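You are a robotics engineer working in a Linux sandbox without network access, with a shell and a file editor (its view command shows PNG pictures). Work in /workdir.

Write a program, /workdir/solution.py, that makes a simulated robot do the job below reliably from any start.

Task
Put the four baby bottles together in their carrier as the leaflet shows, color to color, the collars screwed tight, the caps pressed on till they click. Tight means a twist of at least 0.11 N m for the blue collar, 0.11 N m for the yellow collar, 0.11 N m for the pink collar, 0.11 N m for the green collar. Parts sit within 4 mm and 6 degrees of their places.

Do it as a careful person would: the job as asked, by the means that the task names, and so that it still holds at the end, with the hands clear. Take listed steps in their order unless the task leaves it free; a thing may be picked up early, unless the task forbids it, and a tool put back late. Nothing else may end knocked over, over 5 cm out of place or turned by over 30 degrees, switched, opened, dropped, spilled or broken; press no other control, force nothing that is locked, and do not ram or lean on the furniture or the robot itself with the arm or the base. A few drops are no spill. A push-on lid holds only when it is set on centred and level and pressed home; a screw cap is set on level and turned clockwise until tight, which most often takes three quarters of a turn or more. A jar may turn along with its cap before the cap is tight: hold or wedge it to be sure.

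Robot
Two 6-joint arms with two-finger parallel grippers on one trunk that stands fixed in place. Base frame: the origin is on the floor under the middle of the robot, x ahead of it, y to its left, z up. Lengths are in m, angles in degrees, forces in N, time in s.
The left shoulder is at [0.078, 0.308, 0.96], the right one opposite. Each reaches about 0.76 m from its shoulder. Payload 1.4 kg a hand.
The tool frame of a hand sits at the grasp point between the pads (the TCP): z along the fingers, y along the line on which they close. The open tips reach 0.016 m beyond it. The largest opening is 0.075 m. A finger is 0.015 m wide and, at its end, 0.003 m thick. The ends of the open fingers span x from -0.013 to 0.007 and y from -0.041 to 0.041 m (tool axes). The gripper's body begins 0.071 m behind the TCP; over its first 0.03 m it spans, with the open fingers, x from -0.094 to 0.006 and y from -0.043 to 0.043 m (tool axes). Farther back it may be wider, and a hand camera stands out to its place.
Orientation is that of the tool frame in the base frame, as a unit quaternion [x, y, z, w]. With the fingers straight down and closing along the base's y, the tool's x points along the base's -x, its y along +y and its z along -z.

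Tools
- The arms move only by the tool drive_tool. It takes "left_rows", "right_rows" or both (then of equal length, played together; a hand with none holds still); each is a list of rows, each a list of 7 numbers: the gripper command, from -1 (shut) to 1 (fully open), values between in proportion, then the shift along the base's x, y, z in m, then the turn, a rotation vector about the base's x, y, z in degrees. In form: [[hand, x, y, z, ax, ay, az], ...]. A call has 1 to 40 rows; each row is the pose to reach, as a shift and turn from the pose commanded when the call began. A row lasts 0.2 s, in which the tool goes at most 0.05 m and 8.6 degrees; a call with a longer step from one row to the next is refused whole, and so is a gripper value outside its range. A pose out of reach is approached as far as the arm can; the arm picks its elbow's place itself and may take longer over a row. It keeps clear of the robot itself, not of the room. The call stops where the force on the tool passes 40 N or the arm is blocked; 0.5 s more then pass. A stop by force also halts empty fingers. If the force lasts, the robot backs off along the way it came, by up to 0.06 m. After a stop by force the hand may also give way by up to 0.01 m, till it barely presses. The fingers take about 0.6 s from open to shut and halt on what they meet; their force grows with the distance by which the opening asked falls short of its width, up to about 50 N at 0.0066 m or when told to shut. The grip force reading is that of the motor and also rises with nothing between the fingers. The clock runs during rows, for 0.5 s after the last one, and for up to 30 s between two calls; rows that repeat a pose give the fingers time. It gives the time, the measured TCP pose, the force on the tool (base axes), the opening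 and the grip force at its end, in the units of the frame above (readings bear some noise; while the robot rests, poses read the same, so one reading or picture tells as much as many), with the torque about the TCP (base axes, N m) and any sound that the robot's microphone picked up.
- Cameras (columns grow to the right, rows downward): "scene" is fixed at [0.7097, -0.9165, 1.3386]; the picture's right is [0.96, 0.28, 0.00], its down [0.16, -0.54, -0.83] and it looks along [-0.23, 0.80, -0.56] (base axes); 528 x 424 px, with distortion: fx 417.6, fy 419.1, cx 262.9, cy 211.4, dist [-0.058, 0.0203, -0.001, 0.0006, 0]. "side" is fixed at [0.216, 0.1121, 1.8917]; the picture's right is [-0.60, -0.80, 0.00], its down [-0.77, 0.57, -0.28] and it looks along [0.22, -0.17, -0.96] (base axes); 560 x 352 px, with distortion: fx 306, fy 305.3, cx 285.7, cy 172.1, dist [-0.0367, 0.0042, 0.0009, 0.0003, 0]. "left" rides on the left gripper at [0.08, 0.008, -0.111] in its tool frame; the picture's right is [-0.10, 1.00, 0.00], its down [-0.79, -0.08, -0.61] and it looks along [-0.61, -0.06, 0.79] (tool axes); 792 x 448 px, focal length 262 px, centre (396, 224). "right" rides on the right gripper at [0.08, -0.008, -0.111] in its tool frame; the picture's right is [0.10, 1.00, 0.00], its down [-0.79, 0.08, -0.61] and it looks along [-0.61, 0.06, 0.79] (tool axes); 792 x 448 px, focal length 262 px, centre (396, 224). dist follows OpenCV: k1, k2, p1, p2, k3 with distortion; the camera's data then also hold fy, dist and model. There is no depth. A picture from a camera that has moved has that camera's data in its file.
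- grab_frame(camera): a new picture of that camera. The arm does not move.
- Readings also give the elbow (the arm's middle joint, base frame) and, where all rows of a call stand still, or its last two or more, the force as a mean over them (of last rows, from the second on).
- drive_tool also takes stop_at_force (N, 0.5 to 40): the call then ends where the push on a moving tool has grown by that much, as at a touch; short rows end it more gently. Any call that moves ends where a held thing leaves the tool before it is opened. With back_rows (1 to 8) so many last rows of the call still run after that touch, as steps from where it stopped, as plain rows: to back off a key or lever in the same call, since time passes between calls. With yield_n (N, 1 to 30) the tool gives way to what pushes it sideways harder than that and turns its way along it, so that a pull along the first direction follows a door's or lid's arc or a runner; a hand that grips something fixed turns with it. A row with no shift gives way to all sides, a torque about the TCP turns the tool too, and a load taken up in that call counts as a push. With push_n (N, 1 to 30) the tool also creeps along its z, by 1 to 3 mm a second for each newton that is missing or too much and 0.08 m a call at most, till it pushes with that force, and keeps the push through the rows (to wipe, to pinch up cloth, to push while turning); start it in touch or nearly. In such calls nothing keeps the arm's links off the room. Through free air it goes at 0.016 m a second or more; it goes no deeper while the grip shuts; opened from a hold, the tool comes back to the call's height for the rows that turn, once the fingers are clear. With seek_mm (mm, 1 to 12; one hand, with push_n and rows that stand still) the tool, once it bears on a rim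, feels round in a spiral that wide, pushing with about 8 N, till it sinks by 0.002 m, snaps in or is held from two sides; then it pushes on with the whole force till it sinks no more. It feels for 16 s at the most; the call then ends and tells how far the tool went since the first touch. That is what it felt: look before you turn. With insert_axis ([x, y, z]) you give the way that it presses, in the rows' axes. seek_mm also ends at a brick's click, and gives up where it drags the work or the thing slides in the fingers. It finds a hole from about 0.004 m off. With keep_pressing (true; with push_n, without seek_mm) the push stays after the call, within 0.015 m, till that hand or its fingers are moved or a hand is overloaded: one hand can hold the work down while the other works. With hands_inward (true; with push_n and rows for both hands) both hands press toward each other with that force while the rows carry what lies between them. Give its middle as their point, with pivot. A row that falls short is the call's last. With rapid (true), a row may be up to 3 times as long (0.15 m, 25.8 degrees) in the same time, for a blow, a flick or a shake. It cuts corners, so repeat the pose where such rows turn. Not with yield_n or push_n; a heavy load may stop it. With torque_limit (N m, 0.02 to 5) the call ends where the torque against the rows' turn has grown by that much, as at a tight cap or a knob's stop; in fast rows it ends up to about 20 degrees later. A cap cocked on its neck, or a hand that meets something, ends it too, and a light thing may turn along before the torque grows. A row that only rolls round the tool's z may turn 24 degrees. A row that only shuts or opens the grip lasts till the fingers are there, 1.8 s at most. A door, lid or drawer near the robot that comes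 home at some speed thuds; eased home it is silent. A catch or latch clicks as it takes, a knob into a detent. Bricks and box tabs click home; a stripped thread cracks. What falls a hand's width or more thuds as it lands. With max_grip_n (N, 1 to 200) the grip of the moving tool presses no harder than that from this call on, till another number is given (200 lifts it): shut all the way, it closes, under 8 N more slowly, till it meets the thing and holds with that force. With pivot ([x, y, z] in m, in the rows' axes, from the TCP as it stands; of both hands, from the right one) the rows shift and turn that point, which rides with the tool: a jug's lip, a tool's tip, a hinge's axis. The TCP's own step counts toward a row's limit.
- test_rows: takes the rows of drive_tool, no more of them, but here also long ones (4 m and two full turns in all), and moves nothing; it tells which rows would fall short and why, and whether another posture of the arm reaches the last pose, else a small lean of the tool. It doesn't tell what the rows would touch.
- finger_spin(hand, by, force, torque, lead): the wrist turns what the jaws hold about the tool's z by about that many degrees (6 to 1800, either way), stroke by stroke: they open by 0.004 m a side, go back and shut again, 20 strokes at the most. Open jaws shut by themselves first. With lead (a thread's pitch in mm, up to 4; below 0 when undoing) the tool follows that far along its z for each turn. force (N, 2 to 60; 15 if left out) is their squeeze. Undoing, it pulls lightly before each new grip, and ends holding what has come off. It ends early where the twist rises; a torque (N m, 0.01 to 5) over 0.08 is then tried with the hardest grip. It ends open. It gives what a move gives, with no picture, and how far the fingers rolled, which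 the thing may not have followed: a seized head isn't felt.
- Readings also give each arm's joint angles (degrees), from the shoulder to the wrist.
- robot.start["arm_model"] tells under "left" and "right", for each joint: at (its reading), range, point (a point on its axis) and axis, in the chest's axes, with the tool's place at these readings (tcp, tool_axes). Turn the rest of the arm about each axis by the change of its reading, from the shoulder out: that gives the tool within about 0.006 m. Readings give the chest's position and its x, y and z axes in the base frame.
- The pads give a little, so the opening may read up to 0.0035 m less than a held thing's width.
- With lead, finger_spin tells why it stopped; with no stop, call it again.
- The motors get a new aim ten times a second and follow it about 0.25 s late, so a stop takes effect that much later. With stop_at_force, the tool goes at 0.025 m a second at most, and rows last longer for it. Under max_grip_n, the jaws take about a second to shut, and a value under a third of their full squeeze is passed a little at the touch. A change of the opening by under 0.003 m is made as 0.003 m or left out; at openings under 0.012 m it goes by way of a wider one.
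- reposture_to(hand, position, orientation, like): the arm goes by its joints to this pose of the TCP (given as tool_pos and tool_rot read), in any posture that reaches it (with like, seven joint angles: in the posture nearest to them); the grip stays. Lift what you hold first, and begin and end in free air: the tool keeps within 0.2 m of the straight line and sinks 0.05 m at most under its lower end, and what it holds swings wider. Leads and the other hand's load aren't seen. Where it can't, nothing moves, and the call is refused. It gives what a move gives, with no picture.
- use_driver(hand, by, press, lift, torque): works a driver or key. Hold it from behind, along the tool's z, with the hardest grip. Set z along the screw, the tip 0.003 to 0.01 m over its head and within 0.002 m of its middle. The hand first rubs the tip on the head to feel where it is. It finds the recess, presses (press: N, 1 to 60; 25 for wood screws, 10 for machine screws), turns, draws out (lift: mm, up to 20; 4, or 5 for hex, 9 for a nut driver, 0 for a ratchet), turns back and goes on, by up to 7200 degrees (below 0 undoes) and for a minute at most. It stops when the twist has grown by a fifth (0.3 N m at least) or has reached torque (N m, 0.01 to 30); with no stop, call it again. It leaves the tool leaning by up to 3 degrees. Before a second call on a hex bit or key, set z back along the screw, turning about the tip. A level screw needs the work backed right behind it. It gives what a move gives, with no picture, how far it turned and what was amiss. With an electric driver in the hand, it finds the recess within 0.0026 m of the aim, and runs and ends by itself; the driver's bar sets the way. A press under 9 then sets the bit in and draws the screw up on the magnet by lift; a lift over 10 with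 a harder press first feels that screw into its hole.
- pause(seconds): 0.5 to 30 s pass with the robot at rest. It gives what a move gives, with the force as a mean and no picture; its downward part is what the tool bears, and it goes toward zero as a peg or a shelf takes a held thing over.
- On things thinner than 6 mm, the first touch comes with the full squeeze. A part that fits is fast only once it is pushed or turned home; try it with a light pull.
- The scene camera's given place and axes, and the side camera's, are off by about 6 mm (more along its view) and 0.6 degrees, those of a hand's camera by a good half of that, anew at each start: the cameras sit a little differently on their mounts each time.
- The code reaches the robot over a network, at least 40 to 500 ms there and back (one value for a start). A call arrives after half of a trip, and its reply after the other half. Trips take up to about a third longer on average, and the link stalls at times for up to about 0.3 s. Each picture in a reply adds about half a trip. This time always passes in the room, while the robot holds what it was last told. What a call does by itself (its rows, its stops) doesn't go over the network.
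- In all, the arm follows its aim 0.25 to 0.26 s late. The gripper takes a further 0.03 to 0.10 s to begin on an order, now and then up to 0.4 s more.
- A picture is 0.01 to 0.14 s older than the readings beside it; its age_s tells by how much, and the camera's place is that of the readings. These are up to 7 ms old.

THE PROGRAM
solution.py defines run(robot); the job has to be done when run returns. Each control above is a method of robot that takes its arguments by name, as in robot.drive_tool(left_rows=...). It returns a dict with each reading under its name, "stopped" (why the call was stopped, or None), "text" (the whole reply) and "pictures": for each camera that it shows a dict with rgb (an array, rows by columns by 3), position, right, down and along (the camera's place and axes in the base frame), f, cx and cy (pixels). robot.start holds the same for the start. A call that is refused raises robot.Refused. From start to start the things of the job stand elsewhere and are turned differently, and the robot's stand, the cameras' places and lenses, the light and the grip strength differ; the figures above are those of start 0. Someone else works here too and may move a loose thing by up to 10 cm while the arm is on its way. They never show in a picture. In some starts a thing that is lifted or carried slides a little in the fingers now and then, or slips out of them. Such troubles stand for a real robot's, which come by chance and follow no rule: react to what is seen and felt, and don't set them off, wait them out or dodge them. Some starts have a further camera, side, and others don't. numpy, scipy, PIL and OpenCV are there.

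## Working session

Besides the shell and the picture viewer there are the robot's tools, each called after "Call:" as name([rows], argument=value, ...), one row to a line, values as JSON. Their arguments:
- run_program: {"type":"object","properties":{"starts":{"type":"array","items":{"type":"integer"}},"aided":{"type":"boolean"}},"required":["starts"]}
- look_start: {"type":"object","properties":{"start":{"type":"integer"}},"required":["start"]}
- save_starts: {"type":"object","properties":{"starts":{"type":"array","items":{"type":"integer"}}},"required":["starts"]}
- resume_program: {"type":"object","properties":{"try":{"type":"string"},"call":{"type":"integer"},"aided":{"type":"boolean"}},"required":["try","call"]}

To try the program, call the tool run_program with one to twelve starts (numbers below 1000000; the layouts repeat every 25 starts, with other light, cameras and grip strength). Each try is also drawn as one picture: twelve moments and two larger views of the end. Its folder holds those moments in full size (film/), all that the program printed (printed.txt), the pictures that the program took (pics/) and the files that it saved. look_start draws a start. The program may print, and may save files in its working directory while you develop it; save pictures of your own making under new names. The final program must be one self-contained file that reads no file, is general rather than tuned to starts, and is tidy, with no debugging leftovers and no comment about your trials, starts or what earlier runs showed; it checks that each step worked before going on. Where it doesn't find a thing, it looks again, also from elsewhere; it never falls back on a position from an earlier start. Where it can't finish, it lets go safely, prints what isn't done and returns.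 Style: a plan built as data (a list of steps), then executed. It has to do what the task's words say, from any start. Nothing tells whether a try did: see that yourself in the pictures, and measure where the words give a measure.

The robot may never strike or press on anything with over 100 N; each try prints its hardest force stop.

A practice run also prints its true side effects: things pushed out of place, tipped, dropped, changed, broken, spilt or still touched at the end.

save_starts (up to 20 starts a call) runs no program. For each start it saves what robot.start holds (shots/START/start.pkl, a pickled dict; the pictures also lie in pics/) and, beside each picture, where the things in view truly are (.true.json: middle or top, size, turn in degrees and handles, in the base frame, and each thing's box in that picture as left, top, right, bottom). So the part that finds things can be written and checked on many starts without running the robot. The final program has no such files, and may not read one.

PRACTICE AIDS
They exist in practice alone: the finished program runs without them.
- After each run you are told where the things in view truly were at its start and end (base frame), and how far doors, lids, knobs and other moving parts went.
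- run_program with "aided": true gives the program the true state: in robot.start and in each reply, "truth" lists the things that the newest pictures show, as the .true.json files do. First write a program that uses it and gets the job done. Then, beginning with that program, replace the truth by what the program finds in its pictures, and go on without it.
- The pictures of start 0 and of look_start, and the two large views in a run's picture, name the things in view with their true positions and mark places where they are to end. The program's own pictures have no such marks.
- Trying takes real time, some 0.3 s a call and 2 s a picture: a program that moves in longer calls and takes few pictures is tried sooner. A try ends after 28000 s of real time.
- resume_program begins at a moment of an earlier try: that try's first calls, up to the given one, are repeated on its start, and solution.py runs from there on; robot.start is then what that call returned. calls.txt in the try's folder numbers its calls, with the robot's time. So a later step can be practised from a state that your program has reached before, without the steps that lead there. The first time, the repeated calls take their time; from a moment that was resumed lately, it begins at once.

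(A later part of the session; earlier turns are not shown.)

```bash
cd /workdir; cat src/f_search.py
```

```text
# ---------------------------------------------------------------- colours

COLOURS = ("blue", "yellow", "pink", "green")
# From and to of log(red / green), log(blue / green) and log brightness, all against the table; scatter.
PALETTE = {
    "table": ((-0.01, -0.02, -0.9), (0.01, 0.02, 0.35), 0.03),
    "white": ((0.13, -0.02, -0.5), (0.07, 0.10, 0.8), 0.028),
    "wood": ((0.31, -0.25, -0.9), (0.38, -0.38, 0.35), 0.024),
    "beige": ((0.19, -0.15, -0.6), (0.28, -0.30, 0.5), 0.022),
    "teal": ((-0.2, 0.03, -0.9), (-0.6, 0.12, 0.4), 0.06),
    "blue": ((-0.1, 0.28, -1.1), (-0.55, 0.55, 0.3), 0.06),
    "yellow": ((0.29, -0.5, -1.2), (0.42, -1.8, 0.4), 0.05),
    "pink": ((0.42, 0.12, -0.9), (0.85, 0.26, 0.4), 0.06),
    "green": ((-0.17, -0.28, -1.2), (-0.45, -0.75, 0.2), 0.07),
}
PAINTS = list(PALETTE)
TABLE, WHITE, WOOD, BEIGE = range(4)
OTHER, UNSEEN = len(PAINTS), len(PAINTS) + 1
LOG_LEVELS = np.log(np.arange(256, dtype=np.float32) + 4)


def colour_cells(rgb):
    """Index of each colour in a table over hue and brightness."""
    red, green, blue = np.moveaxis(LOG_LEVELS[rgb], -1, 0)
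    return (np.clip((red - green + 1.2) * 40, 0, 99).astype(int),
            np.clip((blue - green + 2.4) * 40, 0, 139).astype(int),
            np.clip((np.maximum(np.maximum(red, green), blue) - 2.5) * 8, 0, 24).astype(int))


def learn_palette(views, table_height):
    """A camera's table from colour to paint, balanced on the colour in which it shows the tabletop."""
    grid = np.stack(np.meshgrid(np.arange(0.22, 0.7, 0.02), np.arange(-0.5, 0.8, 0.02), table_height), -1)
    grid, seen = grid.reshape(-1, 3), []
    for view in views:
        near = in_sight(view, grid) & (np.linalg.norm(grid - view.eye, axis=1) < 0.55)
        seen.append(LOG_LEVELS[sample(view.rgb, view.project(grid)[None])[0, near]])
    seen = np.concatenate(seen)
    hues, hue = seen[:, ::2] - seen[:, 1:2], np.array([-0.1, -0.12])
    for width in (0.2, 0.12, 0.08, 0.05, 0.05):
        table = np.linalg.norm(hues - hue, axis=1) < width
        hue = np.median(hues[table], 0)
    random, likely = np.random.default_rng(0), []
    for low, high, scatter in PALETTE.values():
        share = random.random((60000, 2))[:, [0, 0, 1]]
        red, blue, bright = (low + share * np.subtract(high, low) + random.normal(
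            0, [scatter, scatter, 0.15], share.shape)).T
        levels = np.c_[red, 0 * red, blue] + (bright - (red + blue) / 3)[:, None] + np.median(seen[table], 0)
        rgb = np.clip(np.exp(levels) - 4 + random.normal(0, 0.8, levels.shape), 0, 255).astype(np.uint8)
        counts = np.zeros((100, 140, 25), np.float32)
        np.add.at(counts, colour_cells(rgb), 1)
        likely.append(gaussian_filter(counts, (0.7, 0.7, 0.3)))
    return np.argmax(likely + [np.full_like(likely[0], 0.08)], 0).astype(np.uint8)


def paints_in(view):
    """The paint that each pixel shows."""
    if "paints" not in view.cache:
        paints = view.arm.palette[colour_cells(cv2.GaussianBlur(view.rgb, (0, 0), 0.7))]
        paints[own_hand_mask(view, 3) > 0] = UNSEEN
        view.cache["paints"] = paints
    return view.cache["paints"]


def painted_skin(thing, spacing):
    """Surface points (the thing's axes), their normals and their paints."""
    points, normals = thing.shape.surface(spacing)
    height, own = points[:, 2], PAINTS.index(thing.colour)
    paints = np.full(len(points), own)
    if thing.kind == "bottle":
        paints[(height < 67.6 * MM) | (height > 86.2 * MM)] = WHITE
    elif thing.kind == "tube":
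        paints[height > 96 * MM] = WHITE
    elif thing.kind == "carrier":
        well = np.abs(points[:, :1] - thing.shape.places[:, 0]).argmin(1)
        outward = ((points - thing.shape.places[well]) * normals)[:, :2].sum(1) > 0.02
        stripe = outward & (height > 23 * MM) & (height < 33 * MM)
        paints[stripe] = np.array([PAINTS.index(colour) for colour in COLOURS])[well[stripe]]
    return points, normals, paints


def paint_match(thing, views, others):
    """How well the pictures show a thing's paints where they should (0 to 1), and on how many points."""
    points, normals, paints = painted_skin(thing, thing.shape.reach / 12)
    points, normals = apply(thing.pose, points), normals @ thing.pose[:3, :3].T
    hits, counts = np.zeros(UNSEEN), np.zeros(UNSEEN)
    for view in views:
        seen = (unit(view.eye - points) * normals).sum(1) > 0.3
        seen[seen] = in_sight(view, points[seen], in_the_way(view, thing, others))
        seen[seen] = ~blocked(thing, view.eye, points[seen], -0.3 * MM)
        columns, rows = np.round(view.project(points[seen])).astype(int).T
        shown, due = paints_in(view)[rows, columns], paints[seen]
        hits += np.bincount(due, (shown == due) | (shown == BEIGE) & (due == WOOD), UNSEEN)
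        counts += np.bincount(paints[seen], minlength=UNSEEN)
    weights = np.minimum(counts, 8)
    shares = np.log(hits / np.maximum(counts, 1) + 0.01)
    return float(np.exp(shares @ weights / weights.sum())) if weights.any() else 0.0, int(counts.sum())


# ---------------------------------------------------------------- searching

# How each kind may rest: its tilt from upright, in how many headings to try that, and at how many places.
RESTS = {"bottle": ((0, 1, 6), (90, 48, 3), (180, 1, 1)), "tube": ((0, 1, 3), (80, 48, 8), (88, 48, 8)),
         "nipple": ((0, 1, 14), (24, 8, 12), (108, 16, 4)), "collar": ((0, 1, 2), (18, 8, 2), (90, 12, 1), (180, 1, 1)),
         "cap": ((0, 1, 2), (15, 8, 1), (92, 16, 1), (180, 1, 1)), "carrier": ((0, 120, 3),), "board": ((0, 120, 4),)}
SURE = 0.36


class Votes:
    """For each paint, the share of the views that show it at each cell of a box, past the known things."""

    CELL = 4 * MM

    def __init__(self, views, low, high, known=()):
        self.views, self.low = views, np.asarray(low, float)
        nx, ny, nz = np.ceil((high - self.low) / self.CELL).astype(int)
        counts = np.zeros((UNSEEN, nz, ny, nx), np.uint8)
        self.floor = self.low + self.CELL * np.stack(np.meshgrid(np.arange(nx), np.arange(ny), 0), -1)[:, :, 0]
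        for view in views:
            picture = paints_in(view).copy()
            for thing in known:
                points = apply(thing.pose, thing.shape.surface(6 * MM)[0])
                if thing.kind in PARTS and ((points - view.eye) @ view.pose[:3, 2]).min() > 0.02:
                    cv2.fillConvexPoly(picture, cv2.convexHull(view.project(points).astype(np.int32)), UNSEEN)
            camera = np.array([[view.focal, 0, view.centre[0]], [0, view.focal, view.centre[1]], [0, 0, 1]])
            camera = camera @ invert(view.pose)[:3] @ shift(*self.low) * ([self.CELL] * 3 + [1])
            nearness = np.clip(0.3 / np.linalg.norm(self.floor - view.eye, axis=2), 0, 1) ** 2
            weight = (nearness * (255 // len(views))).astype(np.uint8)
            weight *= (self.floor - view.eye) @ view.pose[:3, 2] > 0.05
            for level in range(nz):
                plane = np.c_[camera[:, :2], camera[:, 3] + level * camera[:, 2]]
                paints = cv2.warpPerspective(picture, plane, (nx, ny), borderValue=UNSEEN,
                                             flags=cv2.INTER_NEAREST | cv2.WARP_INVERSE_MAP)
                counts[:, level] += (paints == np.arange(UNSEEN, dtype=np.uint8)[:, None, None]) * weight
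        scale = 100 / (counts.sum(0, dtype=np.uint8) + np.float32(1 + 0.3 * (255 // len(views))))
        counts[WOOD] += counts[BEIGE]
        self.share = np.array([count * scale for count in counts[:OTHER]], np.uint8)

    def matches(self, thing, tilt, headings, levels, allowed):
        """Poses at which a thing's paints fit the votes, best first; it rests on one of the lowest levels."""
        points, normals, paints = painted_skin(thing, min(thing.shape.reach / 5, 0.015))
        rest = turn(1, tilt * DEG) @ shift(*-thing.shape.middle)
        rest[2, 3] -= apply(rest, points)[:, 2].min() if thing.kind in PARTS else rest[2, 3]
        outside = points + 9 * MM * normals
        beside = (np.abs(normals @ rest[2, :3]) < 0.7) & (thing.shape.distance(outside) > 6 * MM)
        if thing.kind == "board":
            points, outside, paints = (points - 7 * MM * normals)[beside], outside[beside], paints[beside]
            beside = beside[beside]
        random, probes, pad = np.random.default_rng(0), [], int(thing.shape.reach / self.CELL) + 5
        for paint in set(paints):
            own, count = paints == paint, {"board": 80, "carrier": 20}.get(thing.kind, 40)
            votes = np.pad(self.share[paint], ((0, 2 * pad), (pad, pad), (pad, pad))).astype(np.int16)
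            around = outside[own & beside if (own & beside).any() else own]
            probes.append((votes, random.choice(points[own], count), random.choice(around, count),
                           15 if paint == WHITE and thing.kind == "tube" else 3))
        ny, nx = allowed.shape

        def summed(votes, points):
            total = np.zeros((levels, ny, nx), np.int16)
            for x, y, z in np.maximum(np.round(points / self.CELL).astype(int) + [pad, pad, 0], 0):
                total += votes[z:z + levels, y:y + ny, x:x + nx]
            return total / np.float32(len(points))

        best, which = np.zeros((levels, ny, nx), np.float32), np.zeros((levels, ny, nx), np.uint8)
        poses = turn(2, np.arange(headings) * 2 * np.pi / headings) @ rest
        for k, pose in enumerate(poses):
            score = np.prod([np.maximum(summed(votes, apply(pose, on)) - 0.7 * summed(votes, apply(pose, off)), 0) + base
                             for votes, on, off, base in probes], axis=0)
            which[score > best] = k
            best = np.maximum(best, score)
        best[:, ~allowed], apart = 0, 30 if thing.kind == "board" else 4
        while best.max() > 0:
            z, y, x = np.unravel_index(best.argmax(), best.shape)
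            yield shift(*self.floor[y, x] + z * self.CELL * UP) @ poses[which[z, y, x]]
            best[:, max(y - apart, 0):y + apart + 1, max(x - apart, 0):x + apart + 1] = 0


def best_views(thing, views, others, count):
    """The views that show a thing best."""
    points = apply(thing.pose, thing.shape.surface(thing.shape.reach / 2)[0])
    views = sorted(views, key=lambda view: np.linalg.norm(view.eye - thing.middle))[:2 * count + 4]
    worth = [in_sight(view, points, in_the_way(view, thing, others)).mean() ** 2
             / np.linalg.norm(view.eye - thing.middle) for view in views]
    return [views[k] for k in np.argsort(worth)[::-1][:count] if worth[k] > 0]


def overlaps(thing, others):
    """Whether a thing would take the place of one of the others."""
    points = apply(thing.pose, thing.shape.surface(thing.shape.reach / 4)[0])
    for other in others:
        apart = np.linalg.norm(other.middle - thing.middle)
        if other.kind in ("board", "peg", "leaflet"):
            if other.kind == thing.kind and apart < 0.2:
                return True
        elif apart < 0.02 or (other.shape.distance(apply(invert(other.pose), points)) < -1.5 * MM).mean() > 0.06:
            return True
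    return False


def lifted(thing, pose, others):
    """A pose, raised until the thing does not reach into a board."""
    points, rise = apply(pose, thing.shape.surface(6 * MM)[0]), 0.0
    for board in others:
        if board.kind == "board" and thing.kind in PARTS:
            local = apply(invert(board.pose), points)
            over = (np.abs(local[:, :2]) < board.shape.half[:2] - 4 * MM).all(1)
            rise = max(rise, 2 * board.shape.half[2] - local[over, 2].min(initial=1))
    return nudged(pose, rise * UP)


def judged(thing, pose, views, others, slack):
    """How well edges and paints bear out a pose after fitting it, and that fitted pose."""
    trial = Thing(thing.kind, thing.colour, pose)
    others = [other for other in others if other is not thing]
    leeway = [5 * MM] * 3 + [8 * DEG] * 3 if thing.kind in PARTS else [5 * MM, 5 * MM, MM, 0.2 * DEG, 0.2 * DEG, 8 * DEG]
    fit = fit_edges(trial, views, others, leeway, slack, 9)
    trial.pose = fit.pose
    paint = paint_match(trial, views, others)[0]
    paint = 0.3 + 0.7 * paint if thing.kind == "nipple" else paint
    return fit.support * fit.edges / (fit.edges + 25) * paint, fit.pose


def polished(thing, pose, views, others):
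    """The best of several fits that set out near a pose."""
    random, middle, loose = np.random.default_rng(0), shift(*thing.shape.middle), thing.kind in PARTS
    views = best_views(Thing(thing.kind, thing.colour, pose), views, [o for o in others if o is not thing], 8)
    best = judged(thing, pose, views, others, 4)
    for k in range(14):
        if k >= 2 and best[0] > (0.55, 0.42, 0.3)[k // 5]:
            break
        move = random.normal(0, (1.5 + k / 3) * MM, 3) * [1, 1, 0.5 * loose]
        spin = random.normal(0, 4 * MM / thing.shape.reach, 3) * [loose, loose, 1]
        if k % 4 == 0 and best[1][2, 2] > 0.8:
            move, spin = move * (k > 0), np.cross(best[1][:3, 2], UP)
        start = lifted(thing, nudged(best[1] @ middle, move, spin) @ invert(middle), others)
        best = max(best, judged(thing, start, views, others, 3), key=itemgetter(0))
    return best


def search(things, votes, others, allowed, levels=3, effort=1):
    """Give things that look alike their likeliest poses, and note how well each is borne out."""
    thing, others = things[0], list(others)

    def free(pose):
        return not overlaps(Thing(thing.kind, thing.colour, pose), others)

    poses = [peg.pose for peg in others if peg.kind == "peg" and thing.kind == "tube" and free(peg.pose)]
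    for tilt, headings, places in RESTS[thing.kind]:
        matches = votes.matches(thing, tilt, headings, levels if thing.kind in PARTS else 1, allowed)
        matches = (lifted(thing, pose, others) for pose in islice(matches, 40 * effort))
        poses += islice(filter(free, matches), places * effort)
    found = [judged(thing, pose, best_views(Thing(thing.kind, thing.colour, pose), votes.views, others, 5), others, 4)
             for pose in poses]
    for thing in things:
        found = sorted((fit for fit in found if free(fit[1])), key=itemgetter(0), reverse=True)
        rivals = found[:1 if found and found[0][0] > SURE else 1 + effort]
        thing.worth, thing.pose = max((polished(thing, pose, votes.views, others) for _, pose in rivals),
                                      key=itemgetter(0), default=(0.0, None))
        if thing.pose is None:
            break
        others.append(thing)


def pegs_on(boards, views, others):
    """The row of pegs, on whichever side of a board the pictures show it."""
    def worth(pegs):
        return sum(fit_edges(peg, best_views(peg, views, others, 4), others, [1.5 * MM] * 3 + [DEG] * 3, 2, 3).support
                   for peg in pegs)

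    return max(([Thing("peg", "wood", pose) for pose in board.pose @ turn(2, angle) @ PEG_PLACES]
                for board in boards for angle in (0, np.pi)), key=worth)


def leaflet_among(points, table, views):
    """The leaflet: the largest sloping plane of scene points in front of the robot."""
    points = points[(points[:, 0] > 0.45) & (np.abs(points[:, 1]) < 0.45) & (points[:, 2] > table + 0.015)]
    if len(points) < 40:
        raise Failed("the leaflet is not in sight")
    a, b, c = points[np.random.default_rng(0).integers(len(points), size=(3, 300))]
    normals = unit(np.cross(b - a, c - a))
    near = np.abs(normals @ points.T - (normals * a).sum(1, keepdims=True)) < 3 * MM
    points = points[near[(near.sum(1) * (np.abs(normals[:, 2]) > 0.2)).argmax()]]
    normal = np.linalg.svd(points - points.mean(0), full_matrices=False)[2][2]
    normal *= np.sign(normal[2])
    across = unit(np.cross(UP, normal))
    leaflet = Thing("leaflet", "white", pose_of(points.mean(0), rotvec_of(np.c_[across, np.cross(normal, across), normal])))
    side = np.percentile(apply(invert(leaflet.pose), points)[:, 0], (0.5, 99.5)).mean()
    leaflet.pose = leaflet.pose @ shift(side, (table - leaflet.pose[2, 3]) / leaflet.pose[2, 1] + 0.15, -2 * MM)
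    leeway = [3 * MM, 15 * MM, 3 * MM] + [0.3 * DEG] * 3
    leaflet.pose = fit_edges(leaflet, best_views(leaflet, views, [], 10), [], leeway, 7, 12).pose
    return leaflet
```

```bash
cd /workdir; cat src/g_plan.py src/debug.py
```

```text
# ---------------------------------------------------------------- room to move

def finger_points():
    levels = np.array([16.5, 11, 5, -1, -7, -13, -21, -29, -38, -45, -52, -61])
    backs = np.interp(levels, (-52, -38, -12, 16.5), (-88, -54, -30, -5.5))
    thick = np.interp(levels, (-52, -38, -12, 16.5), (24, 19, 8, 2.5))
    return MM * np.array([(x, y, z) for z, back, t in zip(levels, backs, thick) for y in (0, t)
                          for x in np.linspace(back, 6.3, int((6.3 - back) / (9 if z > -15 else 16)) + 2)])


FINGER_POINTS = finger_points()
# Balls that cover the arm, as x, y, z and radius (mm) in the frames of chain().
BALLS = {
    6: [(x, y, -75, 15) for x in (-81, -62, -44, -25, -7) for y in (-31, -10, 10, 31)]
    + [(-44, 0, z, 32) for z in range(-105, -190, -20)] + [(-75, 0, -102, 26), (86, 0, -121, 22)]
    + [(x, 0, -123, 12) for x in range(-5, 70, 16)],
    4: [(-45, 0, 0, 36), (-72, 0, 0, 36)],
    3: [(0, 0, 0, 42), (-50, 0, 20, 32)],
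    2: [(-60, 0, z, 36) for z in range(50, 230, 35)] + [(0, 0, 0, 48)],
    1: [(0, 0, z, 42) for z in range(80, 240, 40)],
}
PLATFORM = np.array([0.155, 0.45, 0.865])
AMPLE = 0.03


def arm_balls(arm, q, opening):
    """Centres and radii of balls that cover an arm; the fingers' points come first."""
    frames = chain(arm.root, q)
    finger = FINGER_POINTS + [0, opening / 2, 0]
    groups = [(6, np.c_[np.r_[finger, finger * [1, -1, 1]], np.zeros(2 * len(finger))])]
    groups += [(link, np.array(balls) * MM) for link, balls in BALLS.items()]
    return (np.concatenate([apply(frames[..., link, :, :], balls[:, :3]) for link, balls in groups], -2),
            np.concatenate([balls[:, 3] for _, balls in groups]))


class Scene:
    """What stands in the workplace, and how much room it leaves."""

    def __init__(self, arms, table):
        self.arms, self.table, self.things = arms, table, []
        self.clutter = KDTree(np.zeros((1, 3)))

    def standing(self, *besides):
        """The things whose places are known and that no hand holds."""
        besides += tuple(arm.load for arm in self.arms)
        return [thing for thing in self.things if thing.pose is not None and thing not in besides]

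    def distances(self, points, things):
        """From points to the nearest of the things, and to the table and the boards."""
        flat = points.reshape(-1, 3)
        apart, ground = np.full(len(flat), 1.0), flat[:, 2] - self.table
        low, high = flat.min(0), flat.max(0)
        for thing in things:
            extent = apply(thing.pose, thing.shape.surface(thing.shape.reach / 2)[0])
            first, last = extent.min(0) - 0.07, extent.max(0) + 0.07
            if (first < high).all() and (last > low).all():
                near = np.flatnonzero((flat[:, 0] > first[0]) & (flat[:, 0] < last[0]) & (flat[:, 1] > first[1])
                                      & (flat[:, 1] < last[1]) & (flat[:, 2] < last[2]))
                out = ground if thing.kind == "board" else apart
                out[near] = np.minimum(out[near], thing.shape.distance(apply(invert(thing.pose), flat[near])))
        return apart.reshape(points.shape[:-1]), ground.reshape(points.shape[:-1])

    def clearance(self, arm, q, opening, besides=()):
        """How near an arm comes to anything, and how near its fingers come to the ground."""
        points, radii = arm_balls(arm, q, opening)
        apart, ground = self.distances(points, self.standing(*besides))
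        fingers = 2 * len(FINGER_POINTS)
        apart[:, fingers:] = np.minimum(apart[:, fingers:], ground[:, fingers:])
        beyond = np.maximum(np.abs(points[:, ::-1][:, 4:]) - PLATFORM, 0)
        room = np.minimum((apart - radii).min(1), (np.linalg.norm(beyond, axis=2) - radii[::-1][4:]).min(1) - 5 * MM)
        coarse = np.r_[0:fingers:9, fingers:len(radii)]
        points, radii = points[:, coarse], radii[coarse]
        room = np.minimum(room, (self.clutter.query(points, distance_upper_bound=0.1)[0] - radii).min(1) - 0.02)
        for other in self.arms:
            if other is not arm:
                centres, sizes = (part[coarse] for part in arm_balls(other, other.q, other.opening))
                close = np.linalg.norm(points[:, None, -30] - centres, axis=2).min(1) < 0.4
                gaps = np.linalg.norm(points[close, :, None] - centres, axis=3) - radii[:, None] - sizes
                room[close] = np.minimum(room[close], gaps.min((1, 2), initial=1) - 0.008)
        return np.minimum(room, AMPLE), ground[:, :fingers].min(1)

    def load_clearance(self, thing, poses, besides=()):
        """How near a carried thing comes to other things, and to the ground."""
        points = apply(poses, thing.shape.surface(thing.shape.reach / 4)[0])
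        apart, ground = self.distances(points, self.standing(thing, *besides))
        return apart.min(1), ground.min(1)

    def travel_room(self, arm, q):
        """The room that an arm and its load have on the way."""
        room = np.minimum(*self.clearance(arm, q, arm.opening))
        if arm.load:
            room = np.minimum(room, np.minimum(*self.load_clearance(arm.load, forward(arm.root, q) @ arm.hold)))
        return room

    def passable(self, arm, start, end, margins):
        """Whether the straight way through the joints keeps clear; margins hold at its two ends."""
        tips = forward(arm.root, np.array([start, end]))[:, :3, 3]
        length = np.linalg.norm(tips[1] - tips[0]) + 0.1 * np.abs(end - start).max()
        share = np.linspace(0, 1, int(length / 0.014) + 3)
        margin = np.minimum(0.018, np.minimum(margins[0] + 0.12 * length * share, margins[1] + 0.12 * length * (1 - share)))
        return bool((self.travel_room(arm, start + share[:, None] * (end - start)) >= margin).all())

    def route(self, arm, goal):
        """Joint angles by way of which an arm gets to the goal's."""
        start = arm.q
        first, last = self.travel_room(arm, np.array([start, goal])) - 3 * MM
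        if self.passable(arm, start, goal, (first, last)):
            return [goal]
        random, count = np.random.default_rng(0), 150
        blend = random.choice([0, 0, 0.15, 0.5, 0.85, 1, 1], (count, 1))
        easy = start + blend * (goal - start)
        easy[:, 4:] *= random.choice([1, 1, 0.5, 0], (count, 2))
        poses = forward(arm.root, easy)
        poses[:, :2, 3] -= unit(poses[:, :2, 3] - arm.root[:2, 3]) * random.uniform(-0.03, 0.12, (count, 1))
        poses[:, 2, 3] += random.uniform(0.01, 0.2, count)
        vias, room = arm.solve(poses)
        vias = vias[room > 0]
        vias = vias[self.travel_room(arm, vias) > 0.02]

        def length(a, b):
            return np.linalg.norm((a - b) * [1, 1.3, 1, 0.6, 0.5, 0.3], axis=-1)

        lengths = length(start, vias)[:, None] + length(vias[:, None], vias) + length(vias, goal)
        leaves = cache(lambda i: self.passable(arm, start, vias[i], (first, 1)))
        arrives = cache(lambda j: self.passable(arm, vias[j], goal, (1, last)))
        order = np.argsort(lengths + 0.1 * (1 - np.eye(len(vias))), axis=None)
        pairs = ((i, j) for i, j in zip(*np.unravel_index(order, lengths.shape)) if leaves(i) and arrives(j))
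        for i, j in islice(pairs, 150):
            if i == j or self.passable(arm, vias[i], vias[j], (1, 1)):
                return [vias[i], goal] if i == j else [vias[i], vias[j], goal]
        raise Failed(f"the {arm.name} arm finds no clear way")


# ---------------------------------------------------------------- grasps

# Where the fingers take each kind: its width there, the lowest and the highest reach of the tips, a cost (mm).
ZONES = {"bottle": ((52.8, 66, 84, 0), (52.8, 44, 60, 0.1), (52.8, 12, 30, 1.5), (37, 105, 117, 0.6)),
         "tube": ((19.6, 103.3, 113, 0), (36.2, 94, 106, 0.8), (7.6, 45, 62, 2.5)),
         "nipple": ((27.4, 4.5, 17, 0), (10.6, 30, 41, 1.5)),
         "collar": ((48.8, 2.5, 16, 0),),
         "cap": ((46, 16, 40, 0),)}
SPINS = turn(2, np.arange(0, 360, 10) * DEG)
GAPS = (0.008, 0.0045)


@dataclass
class Grasp:
    """The tool's pose in the axes of the part that it holds, the part's width there, and a cost."""
    pose: np.ndarray
    width: float
    cost: float


@cache
def grasps_of(kind):
    """The grasps at which the hand touches a part with its pads alone."""
    shape, grasps = SHAPES[kind], []
    palm = np.array(BALLS[6]) * MM
    for (width, low, high, cost), lean in product(ZONES[kind], np.r_[-172.5:181:7.5]):
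        sine = np.sin(lean * DEG)
        tip = (low + 5.9 * abs(sine) if abs(lean) <= 90 else high - 5.9 * abs(sine)) * MM
        pose = shift(8 * MM * sine, 0, tip) @ turn(1, np.pi - lean * DEG) @ shift(-0.4 * MM, 0, -16.5 * MM)
        pad = np.stack(np.meshgrid(np.arange(-54, 7, 1.5), width / 2, np.arange(-38, 17, 1.5)), -1).reshape(-1, 3)
        pad = pad[pad[:, 0] > np.interp(pad[:, 2], (-38, -12, 16.5), (-54, -30, -5.5))] * MM
        if (shape.distance(apply(pose, pad)).min() > -0.6 * MM
                and (shape.distance(apply(pose, palm[:, :3])) - palm[:, 3]).min() > 5 * MM):
            grasps.append(Grasp(pose, width * MM, cost + 0.5 * (min(abs(lean), 90) / 45) ** 2 + 0.3 * (lean < 0)))
    return grasps


def levelled(pose):
    """A pose of a round part, turned about its axis so that its y lies level."""
    return pose @ turn(2, np.arctan2(-pose[2, 1], -pose[2, 0])) if abs(pose[2, 2]) < 0.9999 else pose


@dataclass
class Stop:
    """A pose at which the fingers shut or open, and the straight lane between it and free air."""
    pose: np.ndarray
    opening: float
    cost: float
    way: np.ndarray = None
    length: float = 0.0

    def out(self, distance):
        return nudged(self.pose, self.way * distance)


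def stops_at(scene, arm, thing, pose, grasp, margin, besides=()):
    """The ways to hold a part at a pose with one grasp, cheapest first; their lanes are not yet tried."""
    poses = levelled(pose) @ SPINS @ grasp.pose
    q, room = arm.solve(poses)
    fit = (room > 1 * DEG) & (np.abs(poses[:, 2, 1]) < 0.55) & (poses[:, 2, 2] < 0.1)
    stops = []
    for k, gap in enumerate(GAPS):
        if not fit.any():
            break
        opening = min(grasp.width + 2 * gap, FULL_OPEN)
        clear, ground = scene.clearance(arm, q[fit], opening, (thing, *besides))
        cost = (3 * (1 - np.clip(clear / 0.014, None, 1)) ** 2 + 2 * (1 - np.minimum(room[fit] / (10 * DEG), 1)) ** 2
                + 6 * poses[fit, 2, 1] ** 2 + 0.15 * (q[fit, 4] ** 2 + 0.4 * q[fit, 5] ** 2) + 0.6 * k)
        stops += [Stop(tool, opening, value) for tool, value, good
                  in zip(poses[fit], cost, (clear > margin) & (ground > 1.2 * MM)) if good]
        fit[fit] = (clear < 0.011) & (clear > margin - 4 * MM) & (ground > -1 * MM)
    return sorted(stops, key=attrgetter("cost"))


def with_lane(scene, arm, thing, pose, stop, margin, least, besides=()):
    """The stop with a lane that is clear for the open hand and for the part, or None."""
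    steps = np.arange(0, 0.19, 0.008)
    inward = unit((arm.root[:3, 3] - stop.pose[:3, 3]) * [1, 1, 0])
    ways = [pose[:3, 2]] if besides else [UP, unit(UP + 0.35 * inward), unit(UP - stop.pose[:3, 2])]
    for way in ways:
        moves = shift(*np.outer(way, steps))
        q, room = arm.solve(moves @ stop.pose)
        clear, ground = scene.clearance(arm, q, stop.opening, (thing, *besides))
        load, below = scene.load_clearance(thing, moves @ pose, besides)
        good = np.logical_and.accumulate((room > 0) & (clear > margin) & (load > min(load[0], 3 * MM) - 1.2 * MM))
        free = np.min([clear, ground, load, below, scene.load_clearance(thing, moves @ pose)[0]], 0)
        points, radii = arm_balls(arm, q, stop.opening)
        free = np.minimum(free, (thing.shape.distance(apply(invert(pose), points)) - radii).min(1))
        ends = np.flatnonzero(good & (steps >= least) & (free > 0.008))
        if len(ends):
            end = ends[np.argmax(np.minimum(free[ends], 0.02) - 0.1 * steps[ends])]
            return Stop(stop.pose, stop.opening, stop.cost, way, steps[end])
    return None

DEBUG={}
def overlay(view,things,c,half,size=320,others=None):
    z=unit(c-view.eye); x=unit(np.cross(z,UP)); R=np.array([x,np.cross(z,x),z]).T; f=size/2/half*np.linalg.norm(c-view.eye)
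    H=np.array([[view.focal,0,view.centre[0]],[0,view.focal,view.centre[1]],[0,0,1]])@view.pose[:3,:3].T@R@np.linalg.inv([[f,0,size/2],[0,f,size/2],[0,0,1]])
    im=cv2.warpPerspective(view.rgb[...,::-1],H,(size,size),flags=cv2.INTER_CUBIC|cv2.WARP_INVERSE_MAP)
    for t in things:
        if t.pose is None: continue
        p=apply(t.pose,visible_contour(view,t,things if others is None else others)[0]); u=(p-view.eye)@R; u=u[:,:2]/u[:,2:]*f+size/2
        for a,b in u.clip(-99,9999): cv2.circle(im,(int(a*4),int(b*4)),3,(0,0,255),-1,cv2.LINE_AA,2)
    return im
```

```bash
cd /workdir; for f in exp_common.py harness.py build.py dev.py t18.py probe_survey.py maps.py pics.py; do echo "=== $f"; cat $f; done
```

```text
=== exp_common.py
def shot(a,note='',things=()):
    v=a.look(); PICS.append(dict(hand=a.name,rgb=cv2.imencode('.png',v.rgb)[1].ravel(),angles=v.angles,opening=v.opening,pose=v.pose,note=note,things=[(t.kind,t.colour,t.pose.copy()) for t in things])); return v
def true_of(r,th):
    c=[t for t in r.truth if th.kind in t['name'].split()[-1]]
    if not c: return ''
    t=min(c,key=lambda t:np.linalg.norm(th.middle-t['centre'])); return f"true {np.array(t['centre'])*1e3} tilt {t['tilt']} yaw {t['yaw']} me-true {(th.middle-t['centre'])*1e3} mytilt {th.tilt/DEG:.1f}"
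def setup(robot):
    r=Spy(robot,RESUME[0]); S=loads(RESUME[1],r); return r,S.arms,S
def travel(S,a,pose,opening=None): a.follow(S.route(a,a.solve(pose)[0]),grip=None if opening is None else opening/FULL_OPEN*2-1)
def park(S,a): travel(S,a,tool_pose((0.25,0.42*a.side,0.98),15*a.side))
def fingers(a,opening=None,force=None):
    if force: a.send([a.command]*2,-1,max_grip_n=force)
    else: a.send([a.command],opening/FULL_OPEN*2-1)
    print('   fingers %.1f force %.1f'%(a.opening*1e3,a.reply[a.name+'_grasp_force']),'F',a.force)
def refit(S,r,th,views,leeway,label=''):
    f=fit_edges(th,views,S.standing(th),leeway,4,9); d=f.pose[:3,3]-th.pose[:3,3]; th.pose=f.pose
    print(f'  fit {label} {th} s{f.support:.2f} n{f.edges} p{paint_match(th,views,S.standing(th))[0]:.2f} d{d*1e3} sd{np.sqrt(np.diag(f.spread))[:3]*1e3}',true_of(r,th)); PICS[-1]['things'].append((th.kind,th.colour,th.pose.copy())); return f
def in_hand(S,r,a,v,label):
    th=a.load; th.pose=v.tool@a.hold; R=np.kron(np.eye(2),v.tool[:3,:3]); h=a.hold
    refit(S,r,th,[v],R@np.diag(np.array([3*MM,1*MM,3*MM,2*DEG,6*DEG,2*DEG])**2)@R.T,label); a.hold=invert(v.tool)@th.pose
    print('    hold change',(apply(a.hold,th.shape.middle)-apply(h,th.shape.middle))*1e3,'axis',(a.hold[:3,2]-h[:3,2])/DEG)
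def plan(S,a,th,goal,into,keep=lambda g:True,least=.03):
    t=time.time(); opts=[]
    for g in filter(keep,grasps_of(th.kind)):
        if a.solve(goal@SPINS@g.pose)[1].max()<DEG: continue
        p=stops_at(S,a,th,th.pose,g,3*MM); q=p and stops_at(S,a,th,goal,g,3*MM,into)
        if q: opts.append((g.cost+p[0].cost+q[0].cost,g,p,q))
    for c,g,p,q in sorted(opts,key=itemgetter(0)):
        p=next(filter(None,(with_lane(S,a,th,th.pose,s,3*MM,.05) for s in p[:5])),None); q=p and next(filter(None,(with_lane(S,a,th,goal,s,3*MM,least,into) for s in q[:5])),None)
        if q: print(f'plan {th} {time.time()-t:.1f}s cost {c:.2f} w{g.width*1e3:.0f} lean {np.arctan2(g.pose[0,2],-g.pose[2,2])/DEG:.0f} lanes {p.length} {q.length} q',a.solve(p.pose)[0]/DEG,a.solve(q.pose)[0]/DEG); return g,p,q
def pick(S,r,a,th,g,p,force):
    travel(S,a,p.out(p.length),p.opening); before=th.pose; v=shot(a,'pick hover')
    refit(S,r,th,[v],[3*MM,3*MM,.7*MM]+[1.5*DEG]*3,'hover'); d=th.middle-apply(before,th.shape.middle); p.pose=nudged(p.pose,d*[1,1,0])
    a.slide(p.out(.012),.5); a.slide(p.pose,.15); print('   miss',(a.pose[:3,3]-p.pose[:3,3])*1e3); fingers(a,force=force)
    a.load=th; a.hold=invert(a.pose)@th.pose; a.hold[1,3]-=apply(a.hold,th.shape.middle)[1]; shot(a,'gripped',[th])
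    a.slide(p.out(p.length),.4); print('   opening',a.opening*1e3); in_hand(S,r,a,shot(a,'lifted'),'lifted')
def tool_for(a,goal,near):
    P=goal@turn(2,np.arange(360)*DEG)@invert(a.hold); return P[np.linalg.norm(rotvec_of(P@invert(near)),axis=1).argmin()]

get=lambda S,k,c=None,near=None:min([t for t in S.things if t.kind==k and c in(None,t.colour)],key=lambda t:0 if near is None else np.linalg.norm(t.middle[:2]-near))
def tell(a,label=''):
    y=a.reply; P=a.pose; print(f"   {label} pos",P[:3,3]*1e3,'yaw %.1f'%(np.arctan2(-P[1,0],-P[0,0])/DEG),'z',P[:2,2]/DEG,'F',a.force,'M',np.array(y[a.name+'_moment']),'w %.1f g %.1f'%(a.opening*1e3,y[a.name+'_grasp_force']),'lag',(a.command-a.reading)/DEG)
def truths(r,*words):
    for t in r.truth:
        if any(w in t['name'] for w in words) and np.hypot(t['centre'][0]-NEAR[0],t['centre'][1]-NEAR[1])<.04 or 'carrier' in t['name'] and 'carrier' in words: print('      T',{k:v for k,v in t.items() if k not in('box','size','seen_in','cameras')})
NEAR=[.364,-.022]
=== harness.py

# ---- dev harness
import pickle,time,io,zlib,base64
np.set_printoptions(precision=2,suppress=True,linewidth=170)
PICS=[];REPLIES=[];CKPT={}
def dumps(obj):
    G=globals()
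    class P(pickle.Pickler):
        def persistent_id(s,o):
            if type(o).__name__ in('Spy','FakeRobot','Robot'): return 'ROBOT'
            if isinstance(o,type) and G.get(o.__name__) is o and o.__module__==Thing.__module__: return o.__name__
    b=io.BytesIO(); P(b).dump(obj); return zlib.compress(b.getvalue(),1)
def loads(data,robot):
    G=globals()
    class U(pickle.Unpickler):
        def persistent_load(s,n): return robot if n=='ROBOT' else G[n]
    return U(io.BytesIO(zlib.decompress(data))).load()
class Spy:
    def __init__(s,r,n=0): s.r=r; s.start=r.start; s.Refused=r.Refused; s.n=n; s.truth=r.start.get('truth',[]); s.t=0
    def __getattr__(s,name):
        def f(**k):
            s.n+=1; o=getattr(s.r,name)(**k)
            if o.get('truth'): s.truth=o['truth']
            if name!='grab_frame':
                s.t=o.get('time_s',s.t)
                for a in('pictures',): o.pop(a,None)
                REPLIES.append((s.n,name,k,{a:b for a,b in o.items() if a!='truth'}))
                extra=[l for l in o['text'].split('\n') if not l.startswith(('left_','right_','time_s','chest')) and 'joints allow a turn' not in l]
                if any(extra) : print('   #',s.n,'t%.0f'%s.t,' | '.join(extra)[:500])
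            return o
        return f
def checkpoint(r,obj,label=''):
    CKPT[r.n]=dumps(obj); print('CKPT',r.n,'t%.0f'%r.t,label)
def flush():
    pickle.dump((PICS,REPLIES),open('log.pkl','wb')); pickle.dump(CKPT,open('ckpt.pkl','wb'))
SENT=[]
def _send(s,*a,_f=Arm.send,**k):
    o=_f(s,*a,**k); y=s.reply; SENT.append((s.name,s.command.copy(),s.reading.copy(),np.r_[y.get(s.name+'_mean force',s.force),y[s.name+'_moment']],s.lag.copy(),o,list(k))); return o
Arm.send=_send
def flush():
    pickle.dump((PICS,REPLIES),open('log.pkl','wb')); pickle.dump(CKPT,open('ckpt.pkl','wb')); pickle.dump(SENT,open('sent.pkl','wb'))
=== build.py
"""build.py EXP.py [RUN CALL]: solution.py = modules + harness + (checkpoint) + exp_common + experiment"""
import sys,base64,pickle,os
MODS=['a_base','b_arm','debug','c_calib','d_shapes','e_fit','f_search','g_plan']
MODS+=[m[:-3] for m in sorted(os.listdir('src')) if m[0] in 'hijklm' and m.endswith('.py')]
if __name__=='__main__':
    s=''.join(open(f'src/{m}.py').read() for m in MODS)+open('harness.py').read()
    if len(sys.argv)>2:
        C=pickle.load(open(f'runs/{sys.argv[2]}/ckpt.pkl','rb')); n=int(sys.argv[3])
        s+='\nRESUME=(%d,base64.b64decode(%r))\n'%(n,base64.b64encode(C[n]))
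    else: s+='\nRESUME=None\n'
    open('solution.py','w').write(s+open('exp_common.py').read()+open(sys.argv[1]).read())
=== dev.py
"""offline helpers"""
import pickle,glob,types,sys,time,json
import numpy as np
np.set_printoptions(precision=2,suppress=True,linewidth=190)
def lib(*extra):
    m=types.ModuleType('lib'); sys.modules['lib']=m
    for f in extra: exec(compile(open('/workdir/src/'+f+'.py').read(),'/workdir/src/'+f+'.py','exec'),m.__dict__)
    return m
class FakeRobot:
    def __init__(s,k=0): s.start=pickle.load(open(f'/workdir/shots/{k%25}/start.pkl','rb'))
def load_views(L,path,k=0):
    log=pickle.load(open(path,'rb')); r=FakeRobot(k); A=[L.Arm(r,n) for n in('left','right')]; V=[]; last={}
    for e in log:
        a=A[e['hand']=='right']
        rgb=e['rgb'] if e['rgb'].ndim==3 else L.cv2.imdecode(e['rgb'],1)
        if 'angles' not in e:
            d=e['reading']-last.get(a.name,a.solve(L.tool_pose((0.25,0.42*a.side,0.98),15*a.side))[0]); last[a.name]=e['reading']
            e['angles']=e['reading']+L.gravity_sag(a.root,e['reading'])-L.JOINT_LASH*np.clip(d/.002,-1,1)
        v=L.View(a,rgb,261.6,np.array([395.5,223.5]),e['angles'],e['opening'],a.camera_at(e['angles'])); v.cache['e']=e; V.append(v)
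    return A,V
def calibrated(L,run,k,n=28):
    import os
    A,V=load_views(L,f'runs/{run}/log.pkl',k); f=f'runs/{run}/cal.pkl'
    if not os.path.exists(f):
        X=L.calibrate(A,V[:n]); pickle.dump(([(a.offset,a.mount,a.root) for a in A],[v.pose for v in V[:n]],X,dict(L.DEBUG)),open(f,'wb'))
    c,P,X,D=pickle.load(open(f,'rb')); L.DEBUG.update(D)
    for a,o in zip(A,c): a.offset,a.mount,a.root=o
    for i,v in enumerate(V): v.pose=P[i] if i<n else v.arm.camera_at(v.angles)
    return A,V,X
def crop(v,c,half,zoom=4):
    import cv2
    u=v.project(np.array([c]))[0]; r=int(half*v.focal/((c-v.eye)@v.pose[:3,2]))
    o=u-r; M=np.array([[zoom,0,-o[0]*zoom],[0,zoom,-o[1]*zoom]])
    return M,2*r*zoom

DEV=['011_start16','011_start21']+[f'012_start{k}' for k in range(100,112)]
def layout(p): return int(p.split('start')[1])%25
def true_things(L,k):
    from truth import truth
    out=[]
    for t in truth(k):
        n=t['name']; kind=[x for x in('carrier','tube','nipple','collar','cap','bottle') if x in n][0]
        col=n.split()[0] if n.split()[0] in('blue','yellow','pink','green') else {'carrier':'white','tube':'teal','nipple':'beige'}[kind]
        th=L.Thing(kind,col); th.pose=L.shift(*t['centre'])@L.turn(2,t['yaw']*L.DEG)@L.shift(*-th.shape.middle)
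        if kind=='carrier': th.pose[2,3]=.74
        th.t=t; out.append(th)
    return out
def near_views(L,V,th,n=8):
    s=[]
    for v in V:
        P=L.apply(th.pose,th.shape.surface(.015)[0]); s.append(L.in_sight(v,P).mean()**2/np.linalg.norm(v.eye-th.middle))
    return [V[i] for i in np.argsort(s)[::-1][:n] if s[i]>0]
def top(L,V,T,z,lo,hi,s,step=10,grid=True):
    import cv2
    a,b=np.meshgrid(np.arange(lo[0],hi[0],1/s),np.arange(lo[1],hi[1],1/s)); P=L.apply(T,np.stack([a,b,0*a+z],-1).reshape(-1,3)/1000); acc=0;W=1e-9
    for v in V:
        u=v.project(P).reshape(a.shape+(2,)); m=L.sample(1-L.own_hand_mask(v,4),u)*(u>2).all(-1)*(u<[789,445]).all(-1); d=np.linalg.norm(P-v.eye,axis=1)
        w=np.float32(m*(((v.eye[2]-P[:,2])/d)**2/d**4).reshape(a.shape))[...,None]; acc=acc+w*L.sample(v.rgb,u); W=W+w
    im=(acc/W)[...,::-1].astype(np.uint8).copy(); o=im.copy()
    if not grid: return im
    for x in range(-800,900,step):
        cv2.line(o,(int((x-lo[0])*s),0),(int((x-lo[0])*s),9999),(0,255,255),1); cv2.line(o,(0,int((x-lo[1])*s)),(9999,int((x-lo[1])*s)),(0,255,255),1)
    im=cv2.addWeighted(im,.85,o,.15,0)
    for x in range(-800,900,step*2):
        cv2.putText(im,str(x),(int((x-lo[0])*s),10),0,.35,(0,0,255),1); cv2.putText(im,str(x),(0,int((x-lo[1])*s)),0,.35,(0,0,255),1)
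    return im
def things(L,p): return [L.Thing(*x) for x in pickle.load(open(f'runs/{p}/things.pkl','rb'))]
=== t18.py
from dev import *
L=lib('a_base','b_arm','debug','c_calib','d_shapes','e_fit','f_search'); from lib import *
from truth import truth
for p in sys.argv[1:]:
    p=DEV[int(p)]; t0=time.time()
    A,V,X=calibrated(L,p,layout(p)); V=V[:28]; T=truth(layout(p))
    for a in A: a.palette=learn_palette([v for v in V if v.arm is a],.74)
    box=(.12,-.66,.74),np.array([.86,.86,.876]); s=''; pegs=[]
    ST=[[[Thing(*x) for x in g] for g in st] for st in ([[('carrier','white')]]+[[('cap',c)] for c in COLOURS],[[('board','wood')]*2]+[[('bottle',c)] for c in COLOURS],[[('collar',c)] for c in COLOURS]+[[('tube','teal')]*4],[[('nipple','beige')]*4])]
    ALL=[t for st in ST for g in st for t in g]; allowed=None
    K=lambda:[t for t in ALL if t.worth>(SURE if t.kind in PARTS else .2)]+pegs
    for effort in(1,3):
      for stage in ST:
        stage=[[t for t in g if t not in K()] for g in stage]
        if not any(stage): continue
        if effort>1: s+=' again:'+','.join(f'{t.kind}{t.worth:.2f}' for g in stage for t in g)
        W=Votes(V,*box,K())
        if allowed is None:
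            bare=cv2.morphologyEx(np.uint8(W.share[TABLE,0]>55),cv2.MORPH_OPEN,np.ones((4,4)))
            allowed=cv2.fillConvexPoly(np.zeros_like(bare),cv2.convexHull(cv2.findNonZero(bare)),1); allowed=cv2.dilate(allowed,np.ones((11,11)))>0
        for G in filter(None,stage):
            search(G,W,K(),allowed,3,effort)
            if G[0].kind=='board': pegs=pegs_on(G,V,K())
    for th in ALL:
        if th.pose is None: s+=f' {th} NONE'; continue
        c=[y for y in T if th.kind in y['name'].split()[-1] and (th.colour not in COLOURS or th.colour in y['name'])]
        if th.worth<.42: s+=f' {th.kind[:3]}{th.worth*100:.0f}'
        if c:
            y=min(c,key=lambda y:np.linalg.norm(th.middle-y['centre'])); d=(th.middle-y['centre'])[:2 if th.kind=='carrier' else 3]; dt=th.tilt/DEG-y['tilt']
            if np.linalg.norm(d)>.005 or abs(dt)>4: s+=f' {th.kind}(!{np.round(d*1e3)} t{th.tilt/DEG:.0f}/{y["tilt"]})'
    print(p[-3:],f'{time.time()-t0:.0f}s',s,flush=True); pickle.dump([(t.kind,t.colour,t.pose,t.worth) for t in ALL+pegs],open(f'runs/{p}/things.pkl','wb'))
=== probe_survey.py

import pickle,time
np.set_printoptions(precision=2,suppress=True,linewidth=170)
SURVEY=[((0.30, 0.47, 0.95), 25, 0, 25),((0.28, 0.51, 0.96), -25, 0, -35),((0.42, 0.51, 1.06), 65, 25, 80),((0.24, 0.30, 1.00), -20, 30, 95),
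((0.34, 0.08, 0.97), -40, 40, 65),((0.37, 0.21, 0.97), -100, 45, -30),((0.42, 0.01, 0.96), -90, 20, -10),((0.49, 0.31, 0.96), -30, 45, -30),
((0.46, 0.01, 1.02), -10, 25, -45),((0.45, 0.05, 0.96), -5, 40, -30),((0.31, 0.14, 0.98), -15, 45, -85),((0.44, 0.35, 0.95), 5, 0, -65),
((0.42, 0.57, 0.96), 25, 10, -30),((0.44, 0.58, 0.95), 0, 35, -5)]
LOG=[]
def shot(a,**k):
    v=a.look(); LOG.append(dict(hand=a.name,rgb=cv2.imencode('.png',v.rgb)[1].ravel(),angles=v.angles,opening=v.opening,**k)); return v
def park(a): a.follow([a.solve(tool_pose((0.25,0.42*a.side,0.98),15*a.side))[0]])
def survey(robot):
    A=[Arm(robot,n) for n in('left','right')]; V=[]
    for a in A: park(a)
    for a in A:
        s=a.side
        for p,yaw,pitch,roll in SURVEY:
            q,room=a.solve(tool_pose((p[0],p[1]*s,p[2]),yaw*s,pitch,roll*s))
            a.follow([q]); V.append(shot(a))
        park(a)
    return A,V
=== maps.py
import cv2,numpy as np
COL=dict(blue=(220,120,40),yellow=(30,210,230),pink=(170,110,240),green=(60,180,60),white=(255,255,255),teal=(200,200,40),beige=(150,190,220),wood=(60,100,140))
def draw(L,things,title='',s=330,extra=None,hull=None):
    im=np.full((int(.8*s),int(1.56*s),3),40,np.uint8); px=lambda p:np.round(np.c_[(.86-p[:,1])*s,(.85-p[:,0])*s]).astype(np.int32)
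    if hull is not None: cv2.fillConvexPoly(im,px(hull),(70,80,70))
    for y in(-.3,.3):
        for r,c in((.44,(0,140,0)),(.6,(0,90,140))): cv2.circle(im,tuple(px(np.array([[.06,y]]))[0]),int(r*s),c,1)
    for t in sorted(things,key=lambda t:t.kind in L.PARTS or t.kind=='peg'):
        if t.pose is None: continue
        P=L.apply(t.pose,t.shape.surface(.006)[0]); c=(110,110,110) if t.kind=='leaflet' else (20,50,80) if t.kind=='peg' else COL[t.colour]
        if t.kind=='tube':
            for p in px(P): cv2.circle(im,tuple(p),1,c,-1)
        else: cv2.fillConvexPoly(im,cv2.convexHull(px(P)),c)
        if t.kind=='carrier':
            for p,k in zip(px(L.apply(t.pose,t.shape.places)),L.COLOURS): cv2.circle(im,tuple(p),int(.028*s),COL[k],1)
        if t.kind in('collar','cap','bottle'): cv2.putText(im,{'collar':'o','cap':'c','bottle':'B'}[t.kind]+('!' if t.tilt>.2 else ''),tuple(px(t.middle[None])[0]+[-4,4]),0,.35,(0,0,0),1)
    if extra: extra(im,px)
    cv2.putText(im,title,(3,14),0,.45,(255,255,255),1); return im
=== pics.py
"""pics.py RUN OUT half size idx... : zoomed overlay of logged shots around their things"""
from dev import *
from build import MODS
from montage import montage
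import cv2
L=lib(*MODS); P,R=pickle.load(open(f'runs/{sys.argv[1]}/log.pkl','rb')); A=[L.Arm(FakeRobot(0),n) for n in('left','right')]
half,size=float(sys.argv[3]),int(sys.argv[4]); idx=[int(x) for x in sys.argv[5:]] or range(len(P)); ims=[]
for i in idx:
    e=P[i]; a=A[e['hand']=='right']; v=L.View(a,cv2.imdecode(e['rgb'],1),261.6,np.array([395.5,223.5]),e['angles'],e['opening'],e['pose'])
    T=[L.Thing(*x) for x in e['things']]; c=e.get('focus',None)
    if c is None: c=T[0].middle if T else v.tool[:3,3]
    im=L.overlay(v,T,c,half,size) if half>0 else cv2.resize(v.rgb[...,::-1],(size,size*448//792)); cv2.putText(im,f"{i} {e['note']}",(3,14),0,.45,(0,255,255),1); ims.append(im)
cv2.imwrite(sys.argv[2],montage(ims,max(1,1600//size)))
```

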